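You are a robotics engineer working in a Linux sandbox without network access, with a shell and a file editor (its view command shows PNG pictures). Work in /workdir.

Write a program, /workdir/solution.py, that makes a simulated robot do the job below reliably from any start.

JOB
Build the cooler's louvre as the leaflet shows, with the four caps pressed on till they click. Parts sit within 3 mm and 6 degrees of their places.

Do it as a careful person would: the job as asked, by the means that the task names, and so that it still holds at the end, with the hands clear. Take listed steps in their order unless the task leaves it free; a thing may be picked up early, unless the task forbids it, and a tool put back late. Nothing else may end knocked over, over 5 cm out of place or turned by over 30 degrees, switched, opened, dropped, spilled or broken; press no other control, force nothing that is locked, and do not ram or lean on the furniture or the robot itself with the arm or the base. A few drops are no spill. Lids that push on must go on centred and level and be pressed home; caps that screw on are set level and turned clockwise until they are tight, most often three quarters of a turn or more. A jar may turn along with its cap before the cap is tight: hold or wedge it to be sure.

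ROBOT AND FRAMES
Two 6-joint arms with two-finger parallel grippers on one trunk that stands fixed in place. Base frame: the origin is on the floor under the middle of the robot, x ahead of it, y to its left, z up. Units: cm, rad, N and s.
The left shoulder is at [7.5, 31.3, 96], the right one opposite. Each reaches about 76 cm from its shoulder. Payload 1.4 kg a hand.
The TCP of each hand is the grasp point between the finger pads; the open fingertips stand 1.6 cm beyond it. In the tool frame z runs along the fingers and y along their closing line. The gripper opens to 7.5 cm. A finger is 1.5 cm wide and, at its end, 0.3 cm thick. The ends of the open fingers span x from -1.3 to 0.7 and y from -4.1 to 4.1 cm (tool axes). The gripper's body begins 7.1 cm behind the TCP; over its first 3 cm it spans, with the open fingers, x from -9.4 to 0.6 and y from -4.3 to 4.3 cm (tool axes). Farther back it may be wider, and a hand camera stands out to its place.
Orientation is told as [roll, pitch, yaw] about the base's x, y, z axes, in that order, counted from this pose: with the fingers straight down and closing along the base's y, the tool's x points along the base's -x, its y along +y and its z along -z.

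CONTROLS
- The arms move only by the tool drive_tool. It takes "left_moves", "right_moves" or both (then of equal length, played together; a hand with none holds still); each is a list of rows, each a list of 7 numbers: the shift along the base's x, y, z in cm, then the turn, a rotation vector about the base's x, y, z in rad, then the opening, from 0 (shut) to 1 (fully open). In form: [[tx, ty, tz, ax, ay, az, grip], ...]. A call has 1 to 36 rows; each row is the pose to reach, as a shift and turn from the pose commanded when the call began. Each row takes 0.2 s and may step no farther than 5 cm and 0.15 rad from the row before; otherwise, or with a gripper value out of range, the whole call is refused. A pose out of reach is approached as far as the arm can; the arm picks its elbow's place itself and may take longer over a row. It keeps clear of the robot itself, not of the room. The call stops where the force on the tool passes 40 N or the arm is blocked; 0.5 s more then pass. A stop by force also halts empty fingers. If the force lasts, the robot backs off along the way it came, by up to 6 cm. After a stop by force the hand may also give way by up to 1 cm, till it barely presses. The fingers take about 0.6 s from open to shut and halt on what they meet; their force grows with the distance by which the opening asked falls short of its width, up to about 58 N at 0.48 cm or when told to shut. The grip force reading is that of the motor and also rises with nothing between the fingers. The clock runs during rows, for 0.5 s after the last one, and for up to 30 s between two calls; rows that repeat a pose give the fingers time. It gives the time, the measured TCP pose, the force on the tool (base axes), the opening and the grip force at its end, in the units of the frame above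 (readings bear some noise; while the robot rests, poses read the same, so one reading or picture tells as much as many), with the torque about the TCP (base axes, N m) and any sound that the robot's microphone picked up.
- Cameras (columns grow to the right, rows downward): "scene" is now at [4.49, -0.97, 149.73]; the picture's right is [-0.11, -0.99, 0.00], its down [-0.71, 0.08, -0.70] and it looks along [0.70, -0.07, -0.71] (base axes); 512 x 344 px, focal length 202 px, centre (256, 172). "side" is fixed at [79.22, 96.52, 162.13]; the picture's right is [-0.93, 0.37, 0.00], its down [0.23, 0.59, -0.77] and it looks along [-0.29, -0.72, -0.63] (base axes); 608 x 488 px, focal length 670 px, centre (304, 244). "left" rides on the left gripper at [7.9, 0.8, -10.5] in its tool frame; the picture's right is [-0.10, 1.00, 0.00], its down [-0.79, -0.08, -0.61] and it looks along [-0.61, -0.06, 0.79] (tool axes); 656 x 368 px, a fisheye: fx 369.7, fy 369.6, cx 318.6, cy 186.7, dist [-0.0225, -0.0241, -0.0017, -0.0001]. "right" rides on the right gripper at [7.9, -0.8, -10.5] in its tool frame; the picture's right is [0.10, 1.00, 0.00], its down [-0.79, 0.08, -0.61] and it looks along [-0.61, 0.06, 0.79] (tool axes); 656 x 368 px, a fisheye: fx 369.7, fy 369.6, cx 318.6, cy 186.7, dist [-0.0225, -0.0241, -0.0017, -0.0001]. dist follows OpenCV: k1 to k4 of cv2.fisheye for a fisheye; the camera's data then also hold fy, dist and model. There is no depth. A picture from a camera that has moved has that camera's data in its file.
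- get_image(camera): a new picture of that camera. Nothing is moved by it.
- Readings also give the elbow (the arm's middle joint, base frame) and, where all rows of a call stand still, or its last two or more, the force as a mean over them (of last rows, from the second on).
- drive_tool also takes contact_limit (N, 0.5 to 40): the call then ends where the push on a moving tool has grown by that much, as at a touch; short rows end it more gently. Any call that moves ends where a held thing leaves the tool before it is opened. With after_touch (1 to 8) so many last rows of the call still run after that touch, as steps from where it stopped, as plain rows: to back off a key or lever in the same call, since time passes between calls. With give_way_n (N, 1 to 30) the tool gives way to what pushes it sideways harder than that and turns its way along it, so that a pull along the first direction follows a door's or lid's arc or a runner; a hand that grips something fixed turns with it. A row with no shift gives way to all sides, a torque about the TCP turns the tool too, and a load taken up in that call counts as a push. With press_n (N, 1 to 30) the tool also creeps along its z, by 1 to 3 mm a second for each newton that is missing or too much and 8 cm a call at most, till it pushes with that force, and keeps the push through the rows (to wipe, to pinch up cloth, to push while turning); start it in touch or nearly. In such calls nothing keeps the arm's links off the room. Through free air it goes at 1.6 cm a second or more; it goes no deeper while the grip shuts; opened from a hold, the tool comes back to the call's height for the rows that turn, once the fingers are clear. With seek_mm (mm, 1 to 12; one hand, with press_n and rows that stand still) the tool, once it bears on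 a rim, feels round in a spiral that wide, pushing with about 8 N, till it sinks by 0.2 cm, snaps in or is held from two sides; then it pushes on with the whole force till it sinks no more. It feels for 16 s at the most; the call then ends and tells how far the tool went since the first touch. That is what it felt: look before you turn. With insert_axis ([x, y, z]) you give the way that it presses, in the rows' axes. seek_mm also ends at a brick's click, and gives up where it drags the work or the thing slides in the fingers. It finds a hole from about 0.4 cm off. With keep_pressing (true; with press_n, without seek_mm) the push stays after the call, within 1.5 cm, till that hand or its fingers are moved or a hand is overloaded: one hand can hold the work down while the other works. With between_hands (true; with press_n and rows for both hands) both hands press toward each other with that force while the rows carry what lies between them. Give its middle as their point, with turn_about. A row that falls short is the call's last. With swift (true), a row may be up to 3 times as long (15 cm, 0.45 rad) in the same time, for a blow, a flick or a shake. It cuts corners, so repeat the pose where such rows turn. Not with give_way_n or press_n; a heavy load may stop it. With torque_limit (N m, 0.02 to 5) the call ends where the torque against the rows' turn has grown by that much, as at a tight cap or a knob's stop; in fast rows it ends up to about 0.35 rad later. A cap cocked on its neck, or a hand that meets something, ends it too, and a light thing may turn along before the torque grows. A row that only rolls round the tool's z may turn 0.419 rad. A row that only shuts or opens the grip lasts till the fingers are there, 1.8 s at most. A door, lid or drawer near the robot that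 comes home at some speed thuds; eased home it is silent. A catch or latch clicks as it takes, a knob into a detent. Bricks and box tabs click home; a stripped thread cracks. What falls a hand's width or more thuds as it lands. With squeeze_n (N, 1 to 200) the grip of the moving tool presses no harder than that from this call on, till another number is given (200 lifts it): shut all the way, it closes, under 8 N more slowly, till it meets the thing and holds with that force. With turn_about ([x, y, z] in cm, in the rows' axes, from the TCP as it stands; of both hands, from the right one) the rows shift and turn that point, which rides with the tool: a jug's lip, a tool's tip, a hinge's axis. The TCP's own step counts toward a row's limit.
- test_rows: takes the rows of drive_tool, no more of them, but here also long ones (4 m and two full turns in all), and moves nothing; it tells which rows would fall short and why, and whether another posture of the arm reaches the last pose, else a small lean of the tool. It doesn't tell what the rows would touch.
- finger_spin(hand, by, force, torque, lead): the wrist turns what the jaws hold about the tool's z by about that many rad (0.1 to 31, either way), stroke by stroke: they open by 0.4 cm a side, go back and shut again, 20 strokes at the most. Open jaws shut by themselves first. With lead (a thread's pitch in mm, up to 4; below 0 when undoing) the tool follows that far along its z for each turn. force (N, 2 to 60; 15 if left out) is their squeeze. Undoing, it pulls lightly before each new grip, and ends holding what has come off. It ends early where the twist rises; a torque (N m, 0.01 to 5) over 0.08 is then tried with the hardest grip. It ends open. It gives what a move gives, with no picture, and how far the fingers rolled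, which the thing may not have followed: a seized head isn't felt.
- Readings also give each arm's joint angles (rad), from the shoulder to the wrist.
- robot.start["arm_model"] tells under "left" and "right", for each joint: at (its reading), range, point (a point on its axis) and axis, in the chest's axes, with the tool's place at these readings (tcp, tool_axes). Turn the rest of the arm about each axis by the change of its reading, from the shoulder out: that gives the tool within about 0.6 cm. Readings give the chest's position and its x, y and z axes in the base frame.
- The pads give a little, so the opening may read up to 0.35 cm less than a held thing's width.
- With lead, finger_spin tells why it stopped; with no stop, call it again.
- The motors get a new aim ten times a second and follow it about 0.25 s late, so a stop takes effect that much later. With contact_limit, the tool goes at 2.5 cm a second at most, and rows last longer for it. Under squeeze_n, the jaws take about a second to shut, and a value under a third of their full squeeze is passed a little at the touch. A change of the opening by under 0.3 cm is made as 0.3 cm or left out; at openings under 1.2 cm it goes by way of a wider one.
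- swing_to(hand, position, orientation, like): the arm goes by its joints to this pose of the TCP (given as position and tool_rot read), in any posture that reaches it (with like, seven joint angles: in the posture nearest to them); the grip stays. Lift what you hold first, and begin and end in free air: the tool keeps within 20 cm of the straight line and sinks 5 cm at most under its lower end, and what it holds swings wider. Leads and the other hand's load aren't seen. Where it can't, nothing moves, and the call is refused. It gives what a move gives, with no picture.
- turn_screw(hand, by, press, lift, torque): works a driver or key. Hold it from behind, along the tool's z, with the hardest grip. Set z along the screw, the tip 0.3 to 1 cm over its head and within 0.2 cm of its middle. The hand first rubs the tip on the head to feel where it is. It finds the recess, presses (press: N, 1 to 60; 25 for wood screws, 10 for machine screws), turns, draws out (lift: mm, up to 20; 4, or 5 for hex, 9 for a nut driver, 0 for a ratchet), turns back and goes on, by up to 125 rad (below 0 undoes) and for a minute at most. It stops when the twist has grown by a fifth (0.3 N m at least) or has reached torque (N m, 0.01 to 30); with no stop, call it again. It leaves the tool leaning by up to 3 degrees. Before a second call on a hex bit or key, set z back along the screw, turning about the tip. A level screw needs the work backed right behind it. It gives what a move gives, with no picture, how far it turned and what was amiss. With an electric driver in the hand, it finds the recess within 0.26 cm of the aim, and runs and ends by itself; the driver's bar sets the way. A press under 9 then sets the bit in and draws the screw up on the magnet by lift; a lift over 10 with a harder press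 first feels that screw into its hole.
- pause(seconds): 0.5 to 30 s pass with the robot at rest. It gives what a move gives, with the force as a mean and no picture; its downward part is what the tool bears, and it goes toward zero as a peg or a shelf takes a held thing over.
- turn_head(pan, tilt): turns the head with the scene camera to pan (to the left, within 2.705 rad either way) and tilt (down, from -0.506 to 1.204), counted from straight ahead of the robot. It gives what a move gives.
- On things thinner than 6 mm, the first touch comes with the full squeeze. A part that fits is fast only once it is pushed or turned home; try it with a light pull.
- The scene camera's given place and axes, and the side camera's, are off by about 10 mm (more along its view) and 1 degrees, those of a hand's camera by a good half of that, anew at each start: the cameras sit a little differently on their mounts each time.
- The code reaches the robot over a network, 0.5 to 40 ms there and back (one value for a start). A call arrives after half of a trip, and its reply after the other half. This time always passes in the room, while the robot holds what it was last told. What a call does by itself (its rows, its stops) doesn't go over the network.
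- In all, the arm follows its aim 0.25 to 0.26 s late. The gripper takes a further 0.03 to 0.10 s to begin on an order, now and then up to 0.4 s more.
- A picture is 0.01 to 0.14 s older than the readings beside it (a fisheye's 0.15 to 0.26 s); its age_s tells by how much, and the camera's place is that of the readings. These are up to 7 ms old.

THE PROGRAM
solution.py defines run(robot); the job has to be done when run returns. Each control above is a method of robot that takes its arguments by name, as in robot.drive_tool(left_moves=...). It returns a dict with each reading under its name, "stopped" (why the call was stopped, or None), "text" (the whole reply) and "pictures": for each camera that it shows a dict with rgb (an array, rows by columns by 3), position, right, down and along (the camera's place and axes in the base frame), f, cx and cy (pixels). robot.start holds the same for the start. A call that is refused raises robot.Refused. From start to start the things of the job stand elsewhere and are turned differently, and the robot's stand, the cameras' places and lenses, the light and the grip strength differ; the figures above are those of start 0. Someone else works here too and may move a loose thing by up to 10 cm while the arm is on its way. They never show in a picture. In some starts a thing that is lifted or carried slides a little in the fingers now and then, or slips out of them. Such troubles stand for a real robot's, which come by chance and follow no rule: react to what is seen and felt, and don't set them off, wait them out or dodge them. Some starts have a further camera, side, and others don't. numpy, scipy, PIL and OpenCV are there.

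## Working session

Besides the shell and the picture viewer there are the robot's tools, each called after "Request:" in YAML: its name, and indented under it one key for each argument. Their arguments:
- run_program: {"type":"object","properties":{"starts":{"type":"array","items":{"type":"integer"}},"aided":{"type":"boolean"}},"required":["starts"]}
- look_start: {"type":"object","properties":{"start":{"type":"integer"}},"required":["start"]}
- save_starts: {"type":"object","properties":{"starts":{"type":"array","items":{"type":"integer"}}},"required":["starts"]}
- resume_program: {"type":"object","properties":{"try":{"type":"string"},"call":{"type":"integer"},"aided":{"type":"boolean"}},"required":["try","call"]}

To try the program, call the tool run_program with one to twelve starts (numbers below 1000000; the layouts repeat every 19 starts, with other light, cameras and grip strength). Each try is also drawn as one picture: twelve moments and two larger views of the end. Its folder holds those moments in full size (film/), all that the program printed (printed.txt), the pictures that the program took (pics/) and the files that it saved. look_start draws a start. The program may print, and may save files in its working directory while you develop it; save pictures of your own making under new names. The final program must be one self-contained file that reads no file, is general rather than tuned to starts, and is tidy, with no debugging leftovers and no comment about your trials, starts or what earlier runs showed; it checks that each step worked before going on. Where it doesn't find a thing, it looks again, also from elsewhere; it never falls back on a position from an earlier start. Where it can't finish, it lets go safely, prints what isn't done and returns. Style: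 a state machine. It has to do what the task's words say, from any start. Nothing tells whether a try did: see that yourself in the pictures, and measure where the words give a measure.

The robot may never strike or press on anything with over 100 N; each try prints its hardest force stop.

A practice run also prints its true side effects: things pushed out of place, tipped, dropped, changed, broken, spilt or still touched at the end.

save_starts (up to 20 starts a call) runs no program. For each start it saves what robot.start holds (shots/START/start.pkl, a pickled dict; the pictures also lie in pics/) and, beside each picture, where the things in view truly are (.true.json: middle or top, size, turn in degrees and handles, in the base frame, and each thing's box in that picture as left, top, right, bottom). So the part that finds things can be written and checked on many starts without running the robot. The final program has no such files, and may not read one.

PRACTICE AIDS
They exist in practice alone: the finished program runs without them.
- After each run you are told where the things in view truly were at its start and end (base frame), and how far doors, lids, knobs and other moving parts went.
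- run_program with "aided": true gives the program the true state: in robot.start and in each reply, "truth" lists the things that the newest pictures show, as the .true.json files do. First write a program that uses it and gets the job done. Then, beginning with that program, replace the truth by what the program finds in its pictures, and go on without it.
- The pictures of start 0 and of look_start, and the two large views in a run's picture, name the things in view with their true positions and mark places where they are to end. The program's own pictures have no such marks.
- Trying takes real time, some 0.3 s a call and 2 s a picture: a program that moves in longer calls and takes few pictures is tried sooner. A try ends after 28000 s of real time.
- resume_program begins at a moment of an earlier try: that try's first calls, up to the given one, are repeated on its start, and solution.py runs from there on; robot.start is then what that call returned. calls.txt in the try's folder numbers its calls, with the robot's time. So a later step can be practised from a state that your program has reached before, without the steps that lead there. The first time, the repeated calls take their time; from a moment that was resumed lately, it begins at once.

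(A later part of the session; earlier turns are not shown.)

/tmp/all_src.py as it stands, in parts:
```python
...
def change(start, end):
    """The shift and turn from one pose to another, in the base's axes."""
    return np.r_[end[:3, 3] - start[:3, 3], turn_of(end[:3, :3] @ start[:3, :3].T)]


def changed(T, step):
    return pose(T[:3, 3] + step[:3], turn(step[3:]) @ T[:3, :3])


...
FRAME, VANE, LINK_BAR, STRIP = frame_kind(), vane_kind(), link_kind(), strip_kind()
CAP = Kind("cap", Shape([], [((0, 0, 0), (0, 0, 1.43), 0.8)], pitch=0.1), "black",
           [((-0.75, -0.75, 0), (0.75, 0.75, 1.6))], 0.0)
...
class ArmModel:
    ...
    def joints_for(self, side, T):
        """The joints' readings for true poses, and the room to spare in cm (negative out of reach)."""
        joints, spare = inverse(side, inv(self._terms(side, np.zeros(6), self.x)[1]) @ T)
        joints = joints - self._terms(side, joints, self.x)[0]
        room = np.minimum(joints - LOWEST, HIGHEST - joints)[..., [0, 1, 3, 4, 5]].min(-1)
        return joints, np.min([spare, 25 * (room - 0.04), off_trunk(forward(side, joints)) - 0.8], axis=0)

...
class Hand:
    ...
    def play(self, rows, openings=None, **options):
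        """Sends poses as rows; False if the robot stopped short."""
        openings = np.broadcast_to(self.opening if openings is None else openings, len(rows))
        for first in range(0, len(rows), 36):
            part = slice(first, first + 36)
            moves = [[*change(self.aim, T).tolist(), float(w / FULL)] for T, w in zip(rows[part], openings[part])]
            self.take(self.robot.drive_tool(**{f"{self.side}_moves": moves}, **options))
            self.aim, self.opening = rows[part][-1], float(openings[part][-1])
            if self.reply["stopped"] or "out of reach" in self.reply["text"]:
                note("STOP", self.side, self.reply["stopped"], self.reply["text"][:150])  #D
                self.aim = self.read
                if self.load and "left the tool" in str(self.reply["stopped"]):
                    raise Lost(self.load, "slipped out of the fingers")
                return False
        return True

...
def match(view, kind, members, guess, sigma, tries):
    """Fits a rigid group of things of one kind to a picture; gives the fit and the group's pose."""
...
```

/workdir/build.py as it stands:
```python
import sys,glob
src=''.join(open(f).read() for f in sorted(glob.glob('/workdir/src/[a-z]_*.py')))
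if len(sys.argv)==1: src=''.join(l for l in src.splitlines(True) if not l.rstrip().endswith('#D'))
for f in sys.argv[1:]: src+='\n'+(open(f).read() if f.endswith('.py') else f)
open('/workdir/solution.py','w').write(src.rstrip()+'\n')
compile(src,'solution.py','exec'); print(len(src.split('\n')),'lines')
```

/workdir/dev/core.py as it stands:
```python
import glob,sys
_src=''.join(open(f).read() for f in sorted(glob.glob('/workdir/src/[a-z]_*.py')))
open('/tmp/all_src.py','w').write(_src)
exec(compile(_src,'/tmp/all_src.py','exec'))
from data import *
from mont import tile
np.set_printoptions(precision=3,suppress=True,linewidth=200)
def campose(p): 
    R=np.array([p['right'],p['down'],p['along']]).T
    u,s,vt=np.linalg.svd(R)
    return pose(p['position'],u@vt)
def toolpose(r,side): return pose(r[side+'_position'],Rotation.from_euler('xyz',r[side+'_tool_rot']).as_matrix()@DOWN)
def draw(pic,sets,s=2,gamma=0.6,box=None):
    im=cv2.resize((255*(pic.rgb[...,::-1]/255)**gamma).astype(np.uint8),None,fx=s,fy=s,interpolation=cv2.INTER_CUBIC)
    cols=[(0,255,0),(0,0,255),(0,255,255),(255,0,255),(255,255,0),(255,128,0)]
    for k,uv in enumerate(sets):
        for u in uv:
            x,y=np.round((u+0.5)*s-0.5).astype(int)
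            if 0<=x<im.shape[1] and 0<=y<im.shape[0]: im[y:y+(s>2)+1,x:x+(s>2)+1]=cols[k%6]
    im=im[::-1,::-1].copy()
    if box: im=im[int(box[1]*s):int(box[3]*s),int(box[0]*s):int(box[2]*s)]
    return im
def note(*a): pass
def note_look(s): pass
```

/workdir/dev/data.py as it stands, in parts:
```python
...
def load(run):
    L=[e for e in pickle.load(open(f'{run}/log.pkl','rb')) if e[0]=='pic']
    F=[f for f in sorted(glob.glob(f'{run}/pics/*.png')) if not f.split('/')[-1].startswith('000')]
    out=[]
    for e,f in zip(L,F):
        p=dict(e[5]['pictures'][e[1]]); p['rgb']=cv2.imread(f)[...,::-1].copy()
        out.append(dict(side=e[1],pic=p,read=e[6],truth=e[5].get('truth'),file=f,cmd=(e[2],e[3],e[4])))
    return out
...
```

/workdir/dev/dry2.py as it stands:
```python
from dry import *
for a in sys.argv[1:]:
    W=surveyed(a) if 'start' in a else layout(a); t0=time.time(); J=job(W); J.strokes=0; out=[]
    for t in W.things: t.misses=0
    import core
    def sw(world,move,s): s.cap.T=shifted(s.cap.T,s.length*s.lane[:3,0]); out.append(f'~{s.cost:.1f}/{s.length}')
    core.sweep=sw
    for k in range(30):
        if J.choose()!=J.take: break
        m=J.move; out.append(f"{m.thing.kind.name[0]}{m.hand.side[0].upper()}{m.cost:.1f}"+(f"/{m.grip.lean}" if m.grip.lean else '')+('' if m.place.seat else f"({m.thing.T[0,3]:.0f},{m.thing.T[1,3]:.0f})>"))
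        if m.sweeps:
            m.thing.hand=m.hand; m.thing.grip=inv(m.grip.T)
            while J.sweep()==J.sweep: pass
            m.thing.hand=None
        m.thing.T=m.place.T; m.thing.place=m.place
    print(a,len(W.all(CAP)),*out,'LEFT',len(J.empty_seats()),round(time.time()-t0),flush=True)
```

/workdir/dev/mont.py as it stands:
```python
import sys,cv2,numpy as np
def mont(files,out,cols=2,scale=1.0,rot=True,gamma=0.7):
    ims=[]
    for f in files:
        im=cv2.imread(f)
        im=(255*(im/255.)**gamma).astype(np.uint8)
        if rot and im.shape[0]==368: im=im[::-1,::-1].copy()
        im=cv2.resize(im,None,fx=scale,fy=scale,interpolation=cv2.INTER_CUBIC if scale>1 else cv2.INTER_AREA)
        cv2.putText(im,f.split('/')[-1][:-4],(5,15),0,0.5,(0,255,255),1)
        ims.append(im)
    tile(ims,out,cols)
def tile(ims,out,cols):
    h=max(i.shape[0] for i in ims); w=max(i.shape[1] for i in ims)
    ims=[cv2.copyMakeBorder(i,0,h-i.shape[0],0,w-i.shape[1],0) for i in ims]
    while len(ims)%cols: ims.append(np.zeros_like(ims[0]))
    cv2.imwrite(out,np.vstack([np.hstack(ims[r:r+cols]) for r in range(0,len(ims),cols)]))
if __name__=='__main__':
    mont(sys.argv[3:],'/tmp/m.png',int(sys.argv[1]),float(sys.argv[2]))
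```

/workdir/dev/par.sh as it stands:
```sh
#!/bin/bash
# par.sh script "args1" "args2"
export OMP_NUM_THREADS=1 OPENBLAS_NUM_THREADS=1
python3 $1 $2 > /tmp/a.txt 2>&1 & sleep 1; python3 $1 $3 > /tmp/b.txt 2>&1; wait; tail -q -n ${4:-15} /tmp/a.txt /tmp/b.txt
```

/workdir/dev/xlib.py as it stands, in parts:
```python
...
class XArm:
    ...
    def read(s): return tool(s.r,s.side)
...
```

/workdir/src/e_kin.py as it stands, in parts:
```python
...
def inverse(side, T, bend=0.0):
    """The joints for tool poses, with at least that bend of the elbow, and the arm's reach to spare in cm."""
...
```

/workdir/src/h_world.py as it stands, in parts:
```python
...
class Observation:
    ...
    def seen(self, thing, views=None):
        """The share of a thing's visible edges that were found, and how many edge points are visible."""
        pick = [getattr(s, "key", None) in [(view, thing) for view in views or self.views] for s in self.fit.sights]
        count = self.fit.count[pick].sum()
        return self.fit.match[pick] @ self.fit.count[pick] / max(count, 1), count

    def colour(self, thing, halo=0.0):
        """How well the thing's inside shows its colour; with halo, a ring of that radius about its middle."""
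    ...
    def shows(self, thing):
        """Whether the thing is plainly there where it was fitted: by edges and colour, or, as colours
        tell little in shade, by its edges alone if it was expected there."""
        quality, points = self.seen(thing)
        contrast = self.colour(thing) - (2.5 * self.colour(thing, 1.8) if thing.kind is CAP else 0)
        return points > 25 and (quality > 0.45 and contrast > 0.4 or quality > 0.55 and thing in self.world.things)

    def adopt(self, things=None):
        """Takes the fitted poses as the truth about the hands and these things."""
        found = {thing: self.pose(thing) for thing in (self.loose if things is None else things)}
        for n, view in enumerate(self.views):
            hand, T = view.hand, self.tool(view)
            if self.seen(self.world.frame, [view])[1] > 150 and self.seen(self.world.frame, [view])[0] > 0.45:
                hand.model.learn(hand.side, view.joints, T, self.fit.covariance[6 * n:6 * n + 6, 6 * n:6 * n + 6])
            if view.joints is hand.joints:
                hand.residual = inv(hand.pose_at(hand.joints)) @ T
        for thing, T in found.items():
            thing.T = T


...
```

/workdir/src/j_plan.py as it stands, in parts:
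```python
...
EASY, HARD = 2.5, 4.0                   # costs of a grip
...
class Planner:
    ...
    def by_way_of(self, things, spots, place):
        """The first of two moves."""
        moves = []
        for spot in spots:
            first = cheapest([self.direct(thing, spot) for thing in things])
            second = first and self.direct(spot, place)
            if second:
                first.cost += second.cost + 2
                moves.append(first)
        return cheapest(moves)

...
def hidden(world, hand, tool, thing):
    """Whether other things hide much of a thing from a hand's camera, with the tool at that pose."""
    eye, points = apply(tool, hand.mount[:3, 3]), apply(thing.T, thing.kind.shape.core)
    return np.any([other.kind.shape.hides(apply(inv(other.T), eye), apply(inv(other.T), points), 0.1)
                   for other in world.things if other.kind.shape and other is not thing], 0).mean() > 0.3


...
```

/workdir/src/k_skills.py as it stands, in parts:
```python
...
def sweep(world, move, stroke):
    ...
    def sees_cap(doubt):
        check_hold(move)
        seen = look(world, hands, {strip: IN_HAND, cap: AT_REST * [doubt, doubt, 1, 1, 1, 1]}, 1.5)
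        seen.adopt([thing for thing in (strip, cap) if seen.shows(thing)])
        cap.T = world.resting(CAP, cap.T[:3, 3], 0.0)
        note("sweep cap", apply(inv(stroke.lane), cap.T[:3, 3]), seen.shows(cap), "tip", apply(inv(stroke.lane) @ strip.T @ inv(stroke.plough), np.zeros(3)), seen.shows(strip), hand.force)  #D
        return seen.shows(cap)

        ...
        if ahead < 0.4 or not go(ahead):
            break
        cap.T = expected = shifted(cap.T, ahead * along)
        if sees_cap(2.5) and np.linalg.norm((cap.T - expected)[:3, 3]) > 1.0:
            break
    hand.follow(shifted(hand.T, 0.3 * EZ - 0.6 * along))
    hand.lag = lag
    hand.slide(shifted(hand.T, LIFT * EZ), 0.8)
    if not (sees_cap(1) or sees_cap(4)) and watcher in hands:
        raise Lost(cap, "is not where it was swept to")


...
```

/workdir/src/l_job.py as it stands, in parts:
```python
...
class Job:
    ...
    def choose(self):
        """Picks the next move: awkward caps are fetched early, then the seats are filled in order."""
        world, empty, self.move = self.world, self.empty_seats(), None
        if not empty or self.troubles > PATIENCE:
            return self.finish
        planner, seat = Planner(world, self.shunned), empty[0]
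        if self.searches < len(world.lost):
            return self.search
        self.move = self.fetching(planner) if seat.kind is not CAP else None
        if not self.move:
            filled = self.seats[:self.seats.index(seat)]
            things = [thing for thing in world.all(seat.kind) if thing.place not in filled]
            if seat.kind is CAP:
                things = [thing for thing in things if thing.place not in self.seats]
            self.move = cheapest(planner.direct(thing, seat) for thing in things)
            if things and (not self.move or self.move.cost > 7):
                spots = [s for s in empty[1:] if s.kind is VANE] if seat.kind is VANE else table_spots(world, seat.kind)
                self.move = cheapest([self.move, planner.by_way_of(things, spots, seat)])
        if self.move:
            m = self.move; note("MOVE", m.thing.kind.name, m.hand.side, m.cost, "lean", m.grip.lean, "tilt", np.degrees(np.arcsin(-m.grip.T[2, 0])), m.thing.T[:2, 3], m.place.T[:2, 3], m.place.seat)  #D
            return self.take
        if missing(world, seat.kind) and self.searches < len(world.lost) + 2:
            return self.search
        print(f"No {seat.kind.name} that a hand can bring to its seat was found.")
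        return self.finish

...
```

```bash
cd /workdir/dev && cat t38.py; cat t36.py; grep -n "HELD UP\|IN \[" ../runs/024_start114/notes.txt | head -20 | cut -c1-120
```

```text
from dry import *
import off
def at(run,snap,n,side):
    W,V,_=snapshot(run,snap); h=W.hands[side=='right']; h.take(off._CALLS[f'/workdir/runs/{run}'][0][n][2]); B=hand_balls(h,h.width); F=inv(W.frame.T)@h.T
    p=apply(F,B[:,:3]); d=FRAME.distance(p)-B[:,3]
    print(run,n,'tcp',F[:3,3].round(1),'tilt',np.degrees(np.arcsin(-F[2,0])).round(0),'cam',p[59].round(1),d[59].round(2))
    for k in np.argsort(d)[:3]: print('   ',k,B[k].round(1),p[k].round(1),d[k].round(2))
    for q in grid([-POST,POST],[-RAIL,RAIL],[POST_TOP]):
        u=apply(inv(F),q)
        if np.linalg.norm(u)<20: print('    post in tool',u.round(1))
if __name__=='__main__':
  at('023_start112',122,125,'right'); at('023_start112',155,160,'right'); at('022_start96',142,146,'left')
from core import *
import glob
ims=[]
for a in sys.argv[1:]:
    r,n=a.split(':'); L=calls(f'/workdir/runs/{r}'); n=int(n)
    while L[n][0]!='get_image': n+=1
    p=list(L[n][2]['pictures'].values())[0]; ims.append((255*(p['rgb'][::-1,::-1,::-1]/255)**.7).astype(np.uint8).copy())
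tile(ims,'/tmp/m.png',2)
42:[80] IN [ 0.06  0.1  -0.12  0.01  0.   -0.  ] [ 0.2 -0.3 -0.7]
74:[135] HELD UP [ 0.02  0.09  1.14  0.02 -0.04  0.03] [-2.5 -0.6  3. ]
87:[169] HELD UP [-0.02 -0.06  1.33  0.   -0.01 -0.  ] [-0.7  0.  -0.4]
96:[190] HELD UP [ 0.19 -0.04  2.11  0.   -0.   -0.  ] [-1.1  0.5 -0.6]
112:[233] HELD UP [ 0.09  0.01  1.33  0.01 -0.02  0.01] [-1.4  0.4  1.6]
125:[260] HELD UP [ 0.08 -0.06  1.36 -0.01 -0.01 -0.  ] [-3.3  1.2  0.3]
140:[303] HELD UP [ 0.42  0.55  2.54  0.03 -0.02  0.  ] [ 0.4 -1.7  1. ]
153:[327] HELD UP [-0.03 -0.06  1.33 -0.   -0.02  0.  ] [-1.1  0.   1.6]
163:[347] HELD UP [ 0.24 -0.04  1.3   0.01 -0.01 -0.  ] [-1.6 -0.2  0.9]
179:[391] HELD UP [ 0.62  0.89  2.52  0.05 -0.04 -0.  ] [-0.7  1.7  1.4]
189:[408] HELD UP [ 0.01  0.02  1.18  0.02 -0.02 -0.  ] [-0.4 -0.6  1. ]
202:[421] HELD UP [ 0.4   0.92  0.86  0.03 -0.01  0.01] [-0.3 -0.5  4.1]
224:[444] HELD UP [ 0.09  0.24  2.61  0.01 -0.   -0.  ] [-0.6  1.1 -0.5]
232:[455] HELD UP [ 0.3   0.07  0.73  0.01 -0.09  0.01] [-0.4 -0.2  0.1]
247:[479] IN [-0.06  0.06 -0.06 -0.   -0.01  0.02] [-1.1  0.9  0.3]
271:[502] IN [ 0.13  0.04  0.13 -0.01 -0.04  0.01] [ 0.   0.2 -0.2]
295:[529] IN [-0.08  0.06 -0.03 -0.01  0.    0.01] [ 0.  -0.1 -0.2]
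319:[553] IN [ 0.03  0.07  0.04  0.   -0.02  0.01] [-0.4 -0.4  0.3]
343:[576] IN [ 0.12  0.04  0.02  0.01 -0.04  0.01] [0.2 0.7 0. ]
367:[599] IN [ 0.32  0.01  0.41  0.01 -0.08 -0.  ] [-1.8  1.5  0. ]
```

View /workdir/runs/024_start114/look0190.jpg

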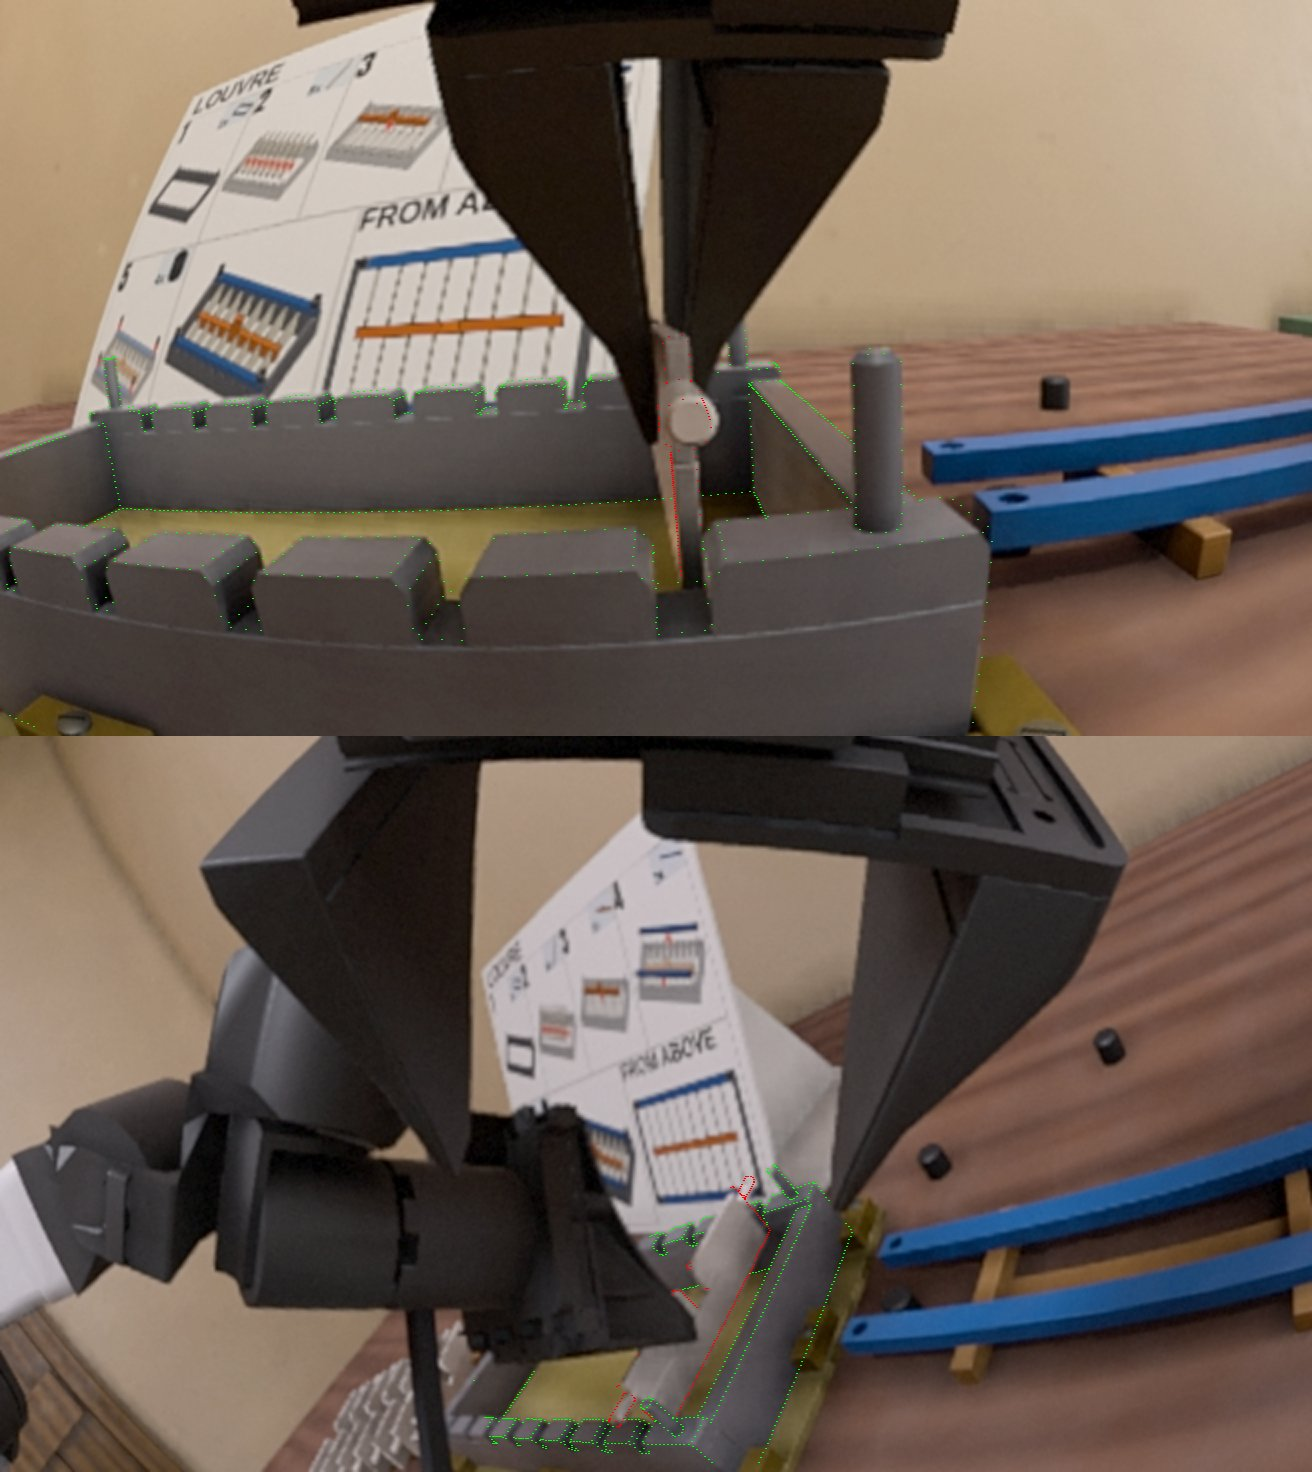

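```bash
cd /workdir/dev && cat ../src/e_kin.py && cat > t40.py <<'E'
from core import *
r,side,a,b=sys.argv[1],sys.argv[2],int(sys.argv[3]),int(sys.argv[4])
L=pickle.load(open(f'/workdir/runs/{r}/log.pkl','rb'))
aim=toolpose(L[0][2],side)
for n,(name,kw,rep) in enumerate(L):
    if name=='drive_tool' and side+'_moves' in kw:
        rows=kw[side+'_moves']; aim=changed(aim,np.array(rows[-1][:6])); read=toolpose(rep,side)
        if a<=n<=b:
            ja,sp=inverse(side,aim); jr=inverse(side,read)[0]
            print(n,len(rows),'aim',ja.round(3),sp.round(2),'read-aim',(jr-ja).round(3),change(aim,read)[:3].round(2),rep['text'].split('\n')[0][:60] if 'reach' in rep['text'] else '')
        if rep['stopped'] or 'out of reach' in rep['text']: aim=read
E
python3 t40.py 024_start114 left 98 208 | cut -c1-170 | sed -n '1,75p'
```

```text
# ---------------------------------------------------------------- kinematics of an arm

BASES = {"left": np.array([6.0, 30.0, 96.0]), "right": np.array([6.0, -30.0, 96.0])}
SHOULDER, UPPER, FORE, LINK = 2.0, 26.4, np.hypot(24.5, 6.0), 7.4
WRIST_TO_TCP = np.array([4.4, 0.0, 16.63])
# Joints: heading, shoulder, elbow (0 is straight), wrist pitch, wrist yaw, roll.
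LOWEST = np.array([-2.5, -1.536, 0.0, -1.296, -1.536, -2.059])
HIGHEST = np.array([2.5, 2.059, 2.8, 1.776, 1.536, 2.059])


def about(axis, angles):
    """Rotations about a coordinate axis, one for each angle."""
    i, j = (axis + 1) % 3, (axis + 2) % 3
    rot = np.zeros(np.shape(angles) + (3, 3))
    rot[..., axis, axis] = 1
    rot[..., i, i] = rot[..., j, j] = np.cos(angles)
    rot[..., j, i] = np.sin(angles)
    rot[..., i, j] = -rot[..., j, i]
    return rot


def poses(positions, rots):
    T = np.zeros(np.shape(rots)[:-2] + (4, 4))
    T[..., :3, :3], T[..., :3, 3], T[..., 3, 3] = rots, positions, 1
    return T


def skeleton(side, joints):
    """The places of shoulder, elbow and the two wrist joints."""
    slopes = np.cumsum(joints[..., 1:4], -1)
    lengths = np.array([UPPER, FORE, LINK])
    out, up = (np.insert(np.cumsum(lengths * f(slopes), -1), 0, 0, -1) for f in (np.sin, np.cos))
    heading = joints[..., :1]
    return BASES[side] + np.stack([(out + SHOULDER) * np.cos(heading), (out + SHOULDER) * np.sin(heading), up], -1)


def forward(side, joints):
    q = np.moveaxis(joints, -1, 0)
    rots = about(2, q[0]) @ about(1, q[1] + q[2] + q[3] - np.pi) @ about(0, q[4]) @ about(2, q[5]) @ DOWN
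    return poses(skeleton(side, joints)[..., 3, :] + rots @ WRIST_TO_TCP, rots)


def inverse(side, T, bend=0.0):
    """The joints for tool poses, with at least that bend of the elbow, and the arm's reach to spare in cm."""
    wrist = T[..., :3, 3] - T[..., :3, :3] @ WRIST_TO_TCP - BASES[side]
    heading = np.arctan2(wrist[..., 1], wrist[..., 0])
    M = about(2, -heading) @ T[..., :3, :3] @ DOWN
    pitch = np.arctan2(M[..., 0, 2], M[..., 2, 2])
    out = np.hypot(wrist[..., 0], wrist[..., 1]) - SHOULDER + LINK * np.sin(pitch)
    up = wrist[..., 2] + LINK * np.cos(pitch)
    distance = np.hypot(out, up)
    elbow = np.arccos(np.clip((distance ** 2 - UPPER ** 2 - FORE ** 2) / (2 * UPPER * FORE), -1, np.cos(bend)))
    shoulder = np.arctan2(out, up) - np.arctan2(FORE * np.sin(elbow), UPPER + FORE * np.cos(elbow))
    joints = np.stack([heading, shoulder, elbow, pitch + np.pi - shoulder - elbow,
                       -np.arcsin(np.clip(M[..., 1, 2], -1, 1)), np.arctan2(M[..., 1, 0], M[..., 1, 1])], -1)
    return joints, UPPER + FORE - distance


def jacobian(side, joints):
    """Shift (cm) and turn of the tool in the base's axes per radian of each joint, a row a joint."""
    T = forward(side, joints)
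    return np.array([change(T, moved) / 1e-5 for moved in forward(side, joints + 1e-5 * np.eye(6))])


98 14 aim [-0.804  1.265  0.4    0.867  0.474  0.663] 1.03 read-aim [-0.003  0.    -0.018  0.016  0.004 -0.003] [-0.04 -0.14  0.47] 
99 14 aim [-0.803  1.265  0.404  0.863  0.475  0.662] 1.05 read-aim [-0.003 -0.007 -0.002  0.006  0.002 -0.   ] [-0.09 -0.13  0.46] 
100 15 aim [-0.803  1.269  0.399  0.864  0.476  0.661] 1.02 read-aim [-0.004 -0.009  0.022 -0.015  0.005 -0.006] [-0.16 -0.04 -0.06] 
101 15 aim [-0.802  1.276  0.366  0.889  0.475  0.664] 0.86 read-aim [-0.004 -0.012  0.017 -0.006  0.001 -0.003] [-0.2  -0.08  0.19] 
102 14 aim [-0.802  1.277  0.37   0.885  0.476  0.663] 0.88 read-aim [-0.002 -0.002  0.001  0.004  0.003 -0.006] [-0.11  0.03  0.03] 
103 15 aim [-0.803  1.272  0.379  0.878  0.477  0.664] 0.92 read-aim [-0.002 -0.006  0.002  0.004  0.003 -0.004] [-0.07 -0.02  0.25] 
104 14 aim [-0.803  1.272  0.384  0.874  0.476  0.663] 0.95 read-aim [-0.002 -0.003  0.006  0.002  0.003 -0.004] [-0.15  0.04 -0.02] 
105 15 aim [-0.803  1.27   0.384  0.873  0.477  0.663] 0.95 read-aim [-0.003  0.003 -0.001  0.004  0.005 -0.008] [-0.15  0.06 -0.18] 
108 15 aim [-0.801  1.342  0.224  0.997  0.475  0.703] 0.32 read-aim [-0.003 -0.008  0.031 -0.015  0.005 -0.006] [-0.25  0.13 -0.48] 
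109 15 aim [-0.801  1.35   0.192  1.016  0.474  0.704] 0.24 read-aim [-0.004  0.006  0.004  0.005  0.005 -0.005] [-0.31  0.12 -0.57] 
110 15 aim [-0.801  1.342  0.207  1.006  0.474  0.704] 0.28 read-aim [-0.003 -0.004  0.027 -0.013  0.003 -0.003] [-0.25  0.06 -0.55] 
111 15 aim [-0.801  1.343  0.205  1.009  0.475  0.702] 0.27 read-aim [-0.004  0.004  0.011 -0.005  0.007 -0.004] [-0.22  0.06 -0.53] 
114 15 aim [-0.796  1.379  0.13   1.059  0.476  0.711] 0.11 read-aim [-0.003  0.004 -0.014  0.01   0.002 -0.005] [-0.09 -0.07  0.15] 
115 14 aim [-0.797  1.39   0.13   1.058  0.479  0.711] 0.11 read-aim [-0.002 -0.013  0.038 -0.017  0.003 -0.005] [-0.2   0.13 -0.35] 
116 15 aim [-0.798  1.382  0.13   1.058  0.478  0.712] 0.11 read-aim [-0.002 -0.004  0.008  0.001  0.002 -0.002] [-0.17  0.01 -0.06] 
117 14 aim [-0.798  1.385  0.13   1.057  0.479  0.71 ] 0.11 read-aim [-0.004  0.002  0.008 -0.002  0.007 -0.006] [-0.19  0.04 -0.34] 
118 15 aim [-0.797  1.383  0.13   1.058  0.477  0.711] 0.11 read-aim [-0.002  0.002 -0.009  0.007  0.003 -0.004] [-0.07 -0.07  0.16] 
119 14 aim [-0.797  1.39   0.13   1.058  0.479  0.71 ] 0.11 read-aim [-0.003 -0.012  0.02  -0.01   0.002 -0.003] [-0.09 -0.08  0.14] 
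122 15 aim [-0.799  1.391  0.13   1.055  0.482  0.716] 0.11 read-aim [-0.003 -0.02   0.049 -0.022  0.003 -0.005] [-0.23  0.08 -0.25] 
123 15 aim [-0.799  1.385  0.13   1.054  0.481  0.717] 0.11 read-aim [-0.003 -0.03   0.062 -0.033  0.003 -0.007] [-0.14  0.03 -0.01] 
124 14 aim [-0.799  1.386  0.13   1.056  0.481  0.718] 0.11 read-aim [-0.003 -0.017  0.032 -0.014  0.004 -0.004] [-0.14  0.02  0.05] 
125 14 aim [-0.799  1.388  0.13   1.055  0.481  0.717] 0.11 read-aim [-0.002  0.001 -0.004  0.005  0.006 -0.004] [-0.08  0.02  0.03] 
126 15 aim [-0.799  1.388  0.13   1.054  0.479  0.717] 0.11 read-aim [-0.002 -0.017  0.036 -0.017  0.002 -0.006] [-0.14  0.05 -0.08] 
127 15 aim [-0.799  1.388  0.13   1.055  0.481  0.718] 0.11 read-aim [-0.003 -0.003  0.013 -0.003 -0.001 -0.005] [-0.23  0.   -0.23] 
128 15 aim [-0.799  1.387  0.13   1.054  0.482  0.717] 0.11 read-aim [-0.002 -0.021  0.025 -0.012 -0.001 -0.004] [-0.06 -0.15  0.53] 
129 14 aim [-0.799  1.398  0.13   1.056  0.485  0.717] 0.11 read-aim [-0.    -0.014  0.021 -0.009 -0.001 -0.004] [-0.02  0.01  0.24] 
132 6 aim [-0.799  1.419  0.132  1.027  0.487  0.712] 0.11 read-aim [-0.001 -0.013  0.022 -0.016  0.    -0.001] [ 0.06 -0.1   0.2 ] 
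133 5 aim [-0.799  1.419  0.171  0.989  0.487  0.712] 0.19 read-aim [-0.005 -0.013 -0.005  0.008  0.015  0.001] [ 0.06 -0.16  0.96] 
136 15 aim [-0.804  1.395  0.13   1.077  0.497  0.678] 0.11 read-aim [-0.002 -0.028  0.021 -0.012  0.002 -0.005] [ 0.1  -0.23  1.04] 
137 14 aim [-0.803  1.405  0.13   1.079  0.494  0.678] 0.11 read-aim [-0.003 -0.036  0.019 -0.006  0.006 -0.003] [ 0.14 -0.29  1.62] 
138 15 aim [-0.803  1.405  0.13   1.079  0.494  0.678] 0.11 read-aim [-0.003 -0.011 -0.029  0.021  0.003 -0.006] [ 0.11 -0.3   1.47] 
139 14 aim [-0.802  1.409  0.13   1.076  0.494  0.678] 0.11 read-aim [-0.007 -0.006 -0.046  0.031  0.01  -0.005] [ 0.05 -0.41  1.68] 
140 15 aim [-0.802  1.409  0.13   1.076  0.494  0.678] 0.11 read-aim [-0.005 -0.016 -0.026  0.023  0.006 -0.004] [ 0.08 -0.32  1.68] 
141 15 aim [-0.802  1.409  0.13   1.076  0.494  0.678] 0.11 read-aim [-0.003 -0.019 -0.02   0.021  0.001 -0.003] [ 0.05 -0.32  1.64] 
142 15 aim [-0.802  1.409  0.13   1.076  0.494  0.678] 0.11 read-aim [-0.004 -0.02  -0.014  0.016  0.004 -0.005] [ 0.07 -0.29  1.57] 
143 14 aim [-0.802  1.412  0.13   1.073  0.493  0.678] 0.11 read-aim [-0.002 -0.032  0.008  0.    -0.001 -0.004] [ 0.16 -0.34  1.66] 
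146 15 aim [-0.809  1.307  0.371  0.874  0.52   0.694] 0.88 read-aim [-0.003 -0.006  0.001  0.005  0.003 -0.004] [-0.12 -0.06  0.27] 
147 15 aim [-0.809  1.288  0.373  0.872  0.52   0.692] 0.89 read-aim [-0.003 -0.007  0.007 -0.012  0.004 -0.003] [ 0.02 -0.24  0.31] 
148 15 aim [-0.809  1.289  0.369  0.879  0.52   0.692] 0.88 read-aim [-0.002 -0.008  0.001  0.005  0.002 -0.002] [-0.09 -0.07  0.41] 
149 15 aim [-0.81   1.29   0.37   0.876  0.521  0.691] 0.88 read-aim [-0.003 -0.002 -0.018  0.005  0.005 -0.004] [ 0.14 -0.33  0.72] 
150 14 aim [-0.809  1.286  0.389  0.873  0.518  0.692] 0.97 read-aim [-0.003 -0.007  0.001  0.002  0.001 -0.003] [-0.09 -0.15  0.34] 
151 15 aim [-0.81   1.29   0.372  0.875  0.523  0.691] 0.89 read-aim [-0.002 -0.016  0.009 -0.023  0.007 -0.004] [ 0.35 -0.35  0.93] 
152 14 aim [-0.811  1.3    0.361  0.901  0.516  0.692] 0.84 read-aim [-0.002 -0.018  0.018 -0.005 -0.001 -0.006] [-0.13 -0.09  0.49] 
153 15 aim [-0.81   1.301  0.354  0.883  0.525  0.694] 0.81 read-aim [-0.004  0.003 -0.029  0.012  0.007 -0.002] [ 0.16 -0.33  0.76] 
156 15 aim [-0.807  1.277  0.402  0.873  0.515  0.698] 1.04 read-aim [-0.002 -0.002 -0.005  0.006  0.002 -0.008] [-0.06 -0.06  0.25] 
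157 15 aim [-0.809  1.28   0.382  0.878  0.52   0.704] 0.94 read-aim [-0.003 -0.002 -0.     0.005  0.006 -0.002] [-0.13 -0.02  0.1 ] 
158 15 aim [-0.808  1.28   0.38   0.878  0.519  0.701] 0.93 read-aim [-0.003 -0.001 -0.013 -0.001 -0.001 -0.005] [ 0.08 -0.38  0.54] 
159 14 aim [-0.808  1.28   0.388  0.885  0.524  0.701] 0.97 read-aim [-0.004 -0.003 -0.006  0.01   0.009 -0.004] [-0.1  -0.03  0.31] 
160 15 aim [-0.807  1.281  0.383  0.874  0.514  0.701] 0.94 read-aim [-0.003 -0.003  0.008  0.001  0.002  0.002] [-0.22  0.   -0.1 ] 
161 15 aim [-0.808  1.281  0.376  0.878  0.516  0.698] 0.91 read-aim [-0.005  0.003 -0.004 -0.014  0.004 -0.003] [ 0.08 -0.39  0.1 ] 
162 15 aim [-0.807  1.278  0.378  0.887  0.517  0.698] 0.92 read-aim [-0.002 -0.005 -0.006  0.009  0.002  0.   ] [-0.05 -0.1   0.43] 
163 14 aim [-0.808  1.28   0.38   0.881  0.519  0.697] 0.93 read-aim [-0.002  0.003 -0.013  0.013  0.002 -0.001] [-0.11 -0.07  0.14] 
166 6 aim [-0.805  1.299  0.379  0.868  0.512  0.698] 0.92 read-aim [-0.003 -0.005 -0.002  0.004  0.004 -0.   ] [-0.07 -0.12  0.34] 
167 5 aim [-0.805  1.311  0.394  0.841  0.512  0.698] 1.0 read-aim [-0.003 -0.012 -0.005  0.01   0.003 -0.002] [-0.02 -0.18  0.81] 
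170 15 aim [-0.807  1.312  0.314  0.921  0.519  0.698] 0.64 read-aim [-0.005 -0.002  0.003 -0.     0.008 -0.004] [-0.15 -0.09  0.06] 
171 15 aim [-0.806  1.313  0.309  0.924  0.516  0.7  ] 0.62 read-aim [-0.003  0.013 -0.018  0.02   0.005  0.001] [-0.23  0.05 -0.29] 
172 15 aim [-0.806  1.301  0.322  0.91   0.517  0.696] 0.67 read-aim [-0.003 -0.002 -0.008  0.002  0.005 -0.001] [ 0.03 -0.2   0.43] 
173 14 aim [-0.806  1.315  0.312  0.927  0.517  0.698] 0.63 read-aim [-0.003  0.007 -0.005  0.005  0.003 -0.004] [-0.17  0.01 -0.32] 
174 15 aim [-0.807  1.306  0.309  0.924  0.519  0.701] 0.61 read-aim [-0.003  0.009 -0.035  0.021  0.004 -0.   ] [ 0.05 -0.24  0.52] 
175 14 aim [-0.806  1.306  0.336  0.91   0.517  0.697] 0.73 read-aim [-0.003  0.009 -0.019  0.012  0.004 -0.003] [-0.06 -0.09  0.  ] 
176 15 aim [-0.807  1.303  0.325  0.916  0.517  0.7  ] 0.68 read-aim [-0.005 -0.008 -0.001 -0.013  0.013 -0.004] [ 0.2  -0.35  0.71] 
177 14 aim [-0.805  1.321  0.305  0.942  0.509  0.701] 0.6 read-aim [-0.004  0.002  0.009 -0.007  0.006 -0.003] [-0.18 -0.06 -0.35] 
180 15 aim [-0.807  1.308  0.302  0.936  0.513  0.701] 0.59 read-aim [-0.003  0.01  -0.038  0.015  0.007 -0.004] [ 0.16 -0.29  0.59] 
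181 14 aim [-0.808  1.302  0.344  0.915  0.511  0.702] 0.76 read-aim [-0.003  0.008 -0.026  0.021  0.    -0.   ] [-0.08 -0.14  0.24] 
182 15 aim [-0.809  1.301  0.339  0.907  0.519  0.699] 0.74 read-aim [-0.005  0.004 -0.026  0.017  0.004 -0.003] [-0.06 -0.28  0.49] 
183 14 aim [-0.808  1.303  0.339  0.909  0.517  0.7  ] 0.74 read-aim [-0.003 -0.002  0.003  0.     0.004 -0.005] [-0.12 -0.05  0.06] 
184 15 aim [-0.808  1.307  0.326  0.917  0.516  0.701] 0.68 read-aim [-0.002  0.01  -0.025  0.023  0.003 -0.005] [-0.13  0.02  0.02] 
185 15 aim [-0.808  1.303  0.331  0.911  0.516  0.702] 0.7 read-aim [-0.003  0.01  -0.024  0.018  0.007 -0.002] [-0.08 -0.06  0.08] 
188 5 aim [-0.806  1.307  0.365  0.868  0.514  0.702] 0.86 read-aim [-0.004  0.006 -0.035  0.031  0.004 -0.003] [-0.09 -0.17  0.54] 
191 15 aim [-0.804  1.303  0.332  0.908  0.513  0.702] 0.71 read-aim [-0.006  0.007 -0.005  0.006  0.008 -0.004] [-0.25 -0.05 -0.28] 
192 15 aim [-0.803  1.303  0.325  0.913  0.512  0.702] 0.68 read-aim [-0.003 -0.01   0.007 -0.021  0.007 -0.005] [ 0.23 -0.34  0.62] 
193 14 aim [-0.804  1.322  0.301  0.946  0.51   0.704] 0.59 read-aim [-0.005 -0.001 -0.005  0.002  0.004  0.002] [-0.08 -0.23  0.26] 
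194 15 aim [-0.803  1.312  0.316  0.923  0.513  0.697] 0.64 read-aim [-0.004  0.01  -0.047  0.014  0.011 -0.   ] [ 0.33 -0.48  0.98] 
195 14 aim [-0.803  1.305  0.35   0.915  0.506  0.699] 0.79 read-aim [-0.002 -0.001 -0.002  0.002  0.003 -0.001] [-0.02 -0.08  0.17] 
196 15 aim [-0.806  1.311  0.314  0.923  0.515  0.7  ] 0.64 read-aim [-0.004 -0.003 -0.007  0.009  0.004 -0.006] [-0.11 -0.11  0.35] 
```

```bash
cd /workdir/dev && cat > stats.py <<'E'
import sys,re,glob,collections
import numpy as np
R=collections.defaultdict(list)
for d in sorted(sum((glob.glob(f'/workdir/runs/{a}*') for a in sys.argv[1:]),[])):
    if d.endswith('022_start100'): continue
    try: N=open(d+'/notes.txt').read().split('\n')
    except Exception: continue
    cur=None
    for l in N:
        m=re.match(r'\[(\d+)\] +(.*)',l)
        if not m: continue
        n,t=m.groups()
        if t.startswith('MOVE'):
            w=t.split(); i=w.index('lean'); cur=None
            if t.endswith('True'):
                cur=[0,0,0,0]; R[(w[1],min(int(float(w[i-1])*2)/2,6) if w[1]!='keeper' else abs(float(w[i+1])))].append(cur)
        elif cur is not None:
            if t.startswith('line'): cur[0]+=1
            if t.startswith('HELD'): cur[1]+=1
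            if t.startswith('home'): cur[2]+=int(t.split()[1])
            if t.startswith('TROUBLE'): cur[3]+=1
for k in sorted(R): a=np.array(R[k]); print(k,len(a),'lines/held/homes/trouble',a.mean(0).round(2),'max',a.max(0))
E
python3 stats.py 022 023 024
```

```text
('cap', 0.5) 20 lines/held/homes/trouble [ 2.    0.05 10.1   0.  ] max [ 4  1 28  0]
('cap', 1.0) 40 lines/held/homes/trouble [1.78 0.05 8.1  0.02] max [ 6  1 26  1]
('cap', 1.5) 16 lines/held/homes/trouble [1.62 0.   7.06 0.06] max [ 3  0 13  1]
('cap', 2.0) 3 lines/held/homes/trouble [2.   0.33 7.67 0.  ] max [ 3  1 10  0]
('keeper', 0.0) 9 lines/held/homes/trouble [ 3.44  0.11 14.89  0.  ] max [ 9  1 33  0]
('keeper', 35.0) 32 lines/held/homes/trouble [ 2.66  0.19 14.09  0.  ] max [11  2 64  0]
('link', 0.5) 2 lines/held/homes/trouble [1.  0.  6.5 0. ] max [1 0 9 0]
('link', 1.0) 10 lines/held/homes/trouble [ 1.9  0.  12.6  0. ] max [ 4  0 31  0]
('link', 1.5) 9 lines/held/homes/trouble [1.89 0.   8.56 0.  ] max [ 3  0 21  0]
('vane', 0.0) 25 lines/held/homes/trouble [1.4  0.   4.84 0.  ] max [ 4  0 12  0]
('vane', 0.5) 79 lines/held/homes/trouble [1.32 0.05 5.28 0.01] max [ 3  1 12  1]
('vane', 1.0) 33 lines/held/homes/trouble [1.39 0.03 6.03 0.  ] max [ 6  1 18  0]
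('vane', 1.5) 17 lines/held/homes/trouble [2.12 0.12 8.94 0.06] max [ 6  1 38  1]
('vane', 2.0) 8 lines/held/homes/trouble [1.38 0.   5.38 0.  ] max [ 2  0 11  0]
('vane', 2.5) 2 lines/held/homes/trouble [ 2.5  0.5 16.   0. ] max [ 4  1 29  0]
('vane', 3.0) 8 lines/held/homes/trouble [ 5.62  1.5  33.12  0.12] max [ 32  11 214   1]
('vane', 3.5) 1 lines/held/homes/trouble [1. 0. 4. 0.] max [1 0 4 0]
('vane', 4.0) 1 lines/held/homes/trouble [ 6.  2. 21.  0.] max [ 6  2 21  0]
('vane', 4.5) 1 lines/held/homes/trouble [ 5.  2. 19.  0.] max [ 5  2 19  0]
('vane', 6.0) 2 lines/held/homes/trouble [ 4.  0. 28.  0.] max [ 4  0 32  0]
```

```bash
cd /workdir/runs && ls 024_start114 | grep -v look; grep -h "TROUBLE" 0{1,2}*/notes.txt | sed 's/^\[[0-9]*\] //' | sort | uniq -c | sort -rn | head -30; grep -l "left the tool" 0*/notes.txt 0*/printed.txt; grep -n -B8 -A3 "TROUBLE" 022_start96/notes.txt | tail -14 | cut -c1-180
```

```text
calls.txt
film
film.png
jobs.pkl
log.pkl
notes.txt
pics
printed.txt
snaps.pkl
solution.py
     35 TROUBLE the cap is not where it was
     11 TROUBLE the fingers missed the cap
      7 TROUBLE the fingers can't get at the vane
      5 TROUBLE the vane is not where it was
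      4 TROUBLE the fingers can't get at the cap
      3 TROUBLE the vane does not sit in its seat
      2 TROUBLE the vane does not show in the fingers
      1 TROUBLE the vane does not go in
      1 TROUBLE the right hand can't reach its place
      1 TROUBLE the link bar is not where it was put
      1 TROUBLE the link bar does not show in the fingers
      1 TROUBLE the keeper strip slipped out of the fingers
      1 TROUBLE the keeper strip is not where it was
      1 TROUBLE the keeper strip does not sit in its seat
      1 TROUBLE the fingers missed the keeper strip
      1 TROUBLE the cap slipped out of the fingers
      1 TROUBLE the cap is not where it was swept to
      1 TROUBLE the cap does not go in
019_start83/notes.txt
021_start89/notes.txt
022_start96/notes.txt
89-[153] MOVE keeper strip right 7.22 lean 0 tilt -0.00 [ 59.23 -23.26] [ 59.23 -23.26] False
--
224-[311] take left vane [-0.71 -0.08 -0.19  0.    0.   -0.  ]
225-[312] home 1 [0.04 0.03 0.06]
226-[313]   look l:F0.83/375 L0.80/46 t0.86/347 c0.60 x [ 0.12  0.   -0.03 -0.03  0.56  0.  ]
227-[313] take left vane [ 0.71  0.06  0.07  0.   -0.01  0.  ]
228-[315] home 2 [0.   0.07 0.01]
229-[316]   look l:F0.84/363 L0.65/28 t0.81/331 c0.59 x [-0.2   0.03  0.12  0.08 -0.1   0.02]
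230-[316] take left vane [-0.33 -0.04  0.04 -0.   -0.   -0.  ]
231-[317] home 1 [0.07 0.02 0.01]
232:[317] TROUBLE the fingers can't get at the vane
233-[317] STATE back_off
234-[318] STATE choose
235-[318] MOVE vane left 0.73 lean 0 tilt 20.00 [44.68 46.56] [53.38 10.49] True
```

```bash
cd /workdir/runs && for r in 019_start83 021_start89; do grep -n -B6 -A2 "left the tool" $r/notes.txt | cut -c1-230; grep "MOVE" $r/notes.txt | cut -c1-140; done
```

```text
42-[67]   look r:F0.65/435 L0.00/0 t0.41/61 l:F0.74/634 L0.00/0 t0.84/37 c1.00 x [ 0.63 -0.1  -0.89  0.47  0.01 -0.12  0.02  0.23  0.15]
43-[67] STATE set_in
44-[69] home 2 [0.06 0.   0.  ]
45-[71]   look r:F0.66/204 L0.00/0 t0.49/61 l:F0.74/640 L0.00/0 t0.92/37 c1.00 x [ 0.02 -0.15 -0.03  0.08  0.03 -0.08 -0.02 -0.01 -0.09]
46-[71] line cap [-0.08 -0.1  -0.09  0.01 -0.    0.02] [0.1 0.7 0.1]
47-[72] lower 0.46 [-0.15 -0.04  0.25 -0.    0.01  0.01] [-0.2 -1.8  1.6]
48:[73] STOP right stopped in row 3 (right hand): the held thing left the tool; the commanded pose is now the measured one time_s: 181.7
49-left_position: [30.69, 17.44, 88.14]
50-left_tool_rot: [0.058, -0.674, -0.791]
[36] MOVE cap right 16.98 lean -30 tilt 47.26 [ 74.34 -44.37] [39.5  8. ] False
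[46] MOVE cap right 19.62 lean -30 tilt 47.26 [ 74.59 -44.3 ] [39.5  8. ] False
[55] MOVE cap right 15.36 lean -25 tilt 50.23 [ 73.9  -44.84] [39.5  8. ] False
[92] MOVE vane left 5.78 lean 0 tilt 50.00 [52.99 22.9 ] [ 54.27 -12.7 ] True
10-[22]   look r:F0.00/0 L0.00/0 t0.97/372 c1.00 x [ 0.06 -0.   -0.1  -0.    0.01 -0.01]
11-[22] take right keeper strip [ 0.05  0.02  0.05  0.01 -0.   -0.01]
12-[23] down [-0.15  0.03 -0.06  0.01 -0.   -0.01] [ 0.4 -0.9 -0.6]
13-[24] shut 1.33 28.20 [-0.05  0.21  0.14  0.01 -0.01 -0.01]
14-[25] STATE sweep
15-[25] STROKE inf [70.97  4.22] 6.28 107.88 4.50 75.00
16:[26] STOP right stopped in row 4 (right hand): the held thing left the tool; the commanded pose is now the measured one time_s: 77.3
17-left_position: [30.54, 41.5, 99.16]
18-left_tool_rot: [0.005, -0.003, 0.437]
[18] MOVE keeper strip right 7.98 lean 0 tilt -30.00 [ 52.18 -26.46] [ 52.18 -26.46] False
[47] MOVE keeper strip right 7.55 lean 0 tilt -20.00 [ 51.46 -26.5 ] [ 51.46 -26.5 ] False
[101] MOVE cap left 2.78 lean 0 tilt 51.00 [68.84  6.33] [ 41. -18.] False
[134] MOVE vane left 1.19 lean 0 tilt 40.00 [55.22 37.28] [55.25 -4.45] True
```

```bash
cd /workdir/dev && cat > e1.py <<'E'
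from sub import *
sub('src/l_job.py','self.move.cost > 7):','self.move.cost > (EASY if seat.kind is VANE else 7)):')
sub('src/j_plan.py','first.cost += second.cost + 2','first.cost += second.cost + (0.3 if spot.seat else 2)')
cut('src/h_world.py','        quality, points = self.seen(thing)\n        contrast','    def adopt','''        (quality, points), colour = self.seen(thing), self.colour(thing)
        plain = quality > 0.45 and colour - (2.5 * self.colour(thing, 1.8) if thing.kind is CAP else 0) > 0.4
        expected = quality > 0.55 and thing in self.world.things and (thing.kind is not CAP or colour > 0.4)
        return points > 25 and (plain or expected)

''')
sub('src/k_skills.py','''    if not (sees_cap(1) or sees_cap(4)) and watcher in hands:
''','''    if not (sees_cap(1) or watcher not in hands or hidden(world, watcher, watcher.T, cap) or sees_cap(4)):
''')
E
python3 e1.py; time ./par.sh dry2.py "0 5 3" "11 18 2"
```

```text
0 4 kR11.7/-35(61,-32)> ~8.6/7.5 vL1.4 vR0.3 vL1.5 vL1.3 vL1.0 vL0.8 vL0.6 vL0.6 vL0.6 lR1.5 kR4.9/-35 kR4.4/-35 cL1.5 cR1.1 cR1.2 cR1.5 LEFT 0 52
5 4 vR0.5 vR0.5 vR0.6 vR0.6 vR0.9 vL2.0 vL2.1 vL2.3 lR1.3 kR4.2/35 kR5.2/35 cR0.7 cR0.6 cR0.9 cR2.0 LEFT 0 23
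3 4 vL1.6 vR0.1 vL1.6 vR0.1 vL1.6 vR0.1 vL1.6 vR0.2 vL2.3 vL1.7 vL1.5 vL1.3 lR1.0 kR4.5/-35 kR4.8/-35 cR1.4 cR0.6 cR0.8 cR0.6 LEFT 0 32
11 4 kR7.3(53,-34)> ~6.1/9.0 vL1.2 vR0.4 vL1.3 vL1.0 vL0.8 vL0.5 vL0.5 vL0.5 vL0.5 lR1.5 kR5.2/35 kR4.7/-35 cL1.0 cR1.1 cR1.3 cR1.6 LEFT 0 41
18 4 kR7.1(51,-44)> ~6.4/7.5 cR1.8(71,-13)> vR1.0 vR1.5 vR2.2 vL1.6 vR0.2 vL1.6 vL1.3 vL1.1 vL0.9 lR1.0 kR4.5/-35 kR3.4 cR1.5 cR0.7 cR0.9 cR1.0 LEFT 0 47
2 4 cR2.3(72,-20)> vL1.4 vR0.2 vL1.6 vL1.4 vL1.2 vL1.0 vL0.7 vL0.5 vL0.5 lR1.2 kR4.8/-35 kR4.6/-35 cL1.4 cR0.9 cR1.8 cR1.9 LEFT 0 39
real	2m7.868s
user	3m40.614s
sys	0m1.748s
```

```bash
cd /workdir && python3 build.py dev/rec.py
```

```text
2318 lines
```

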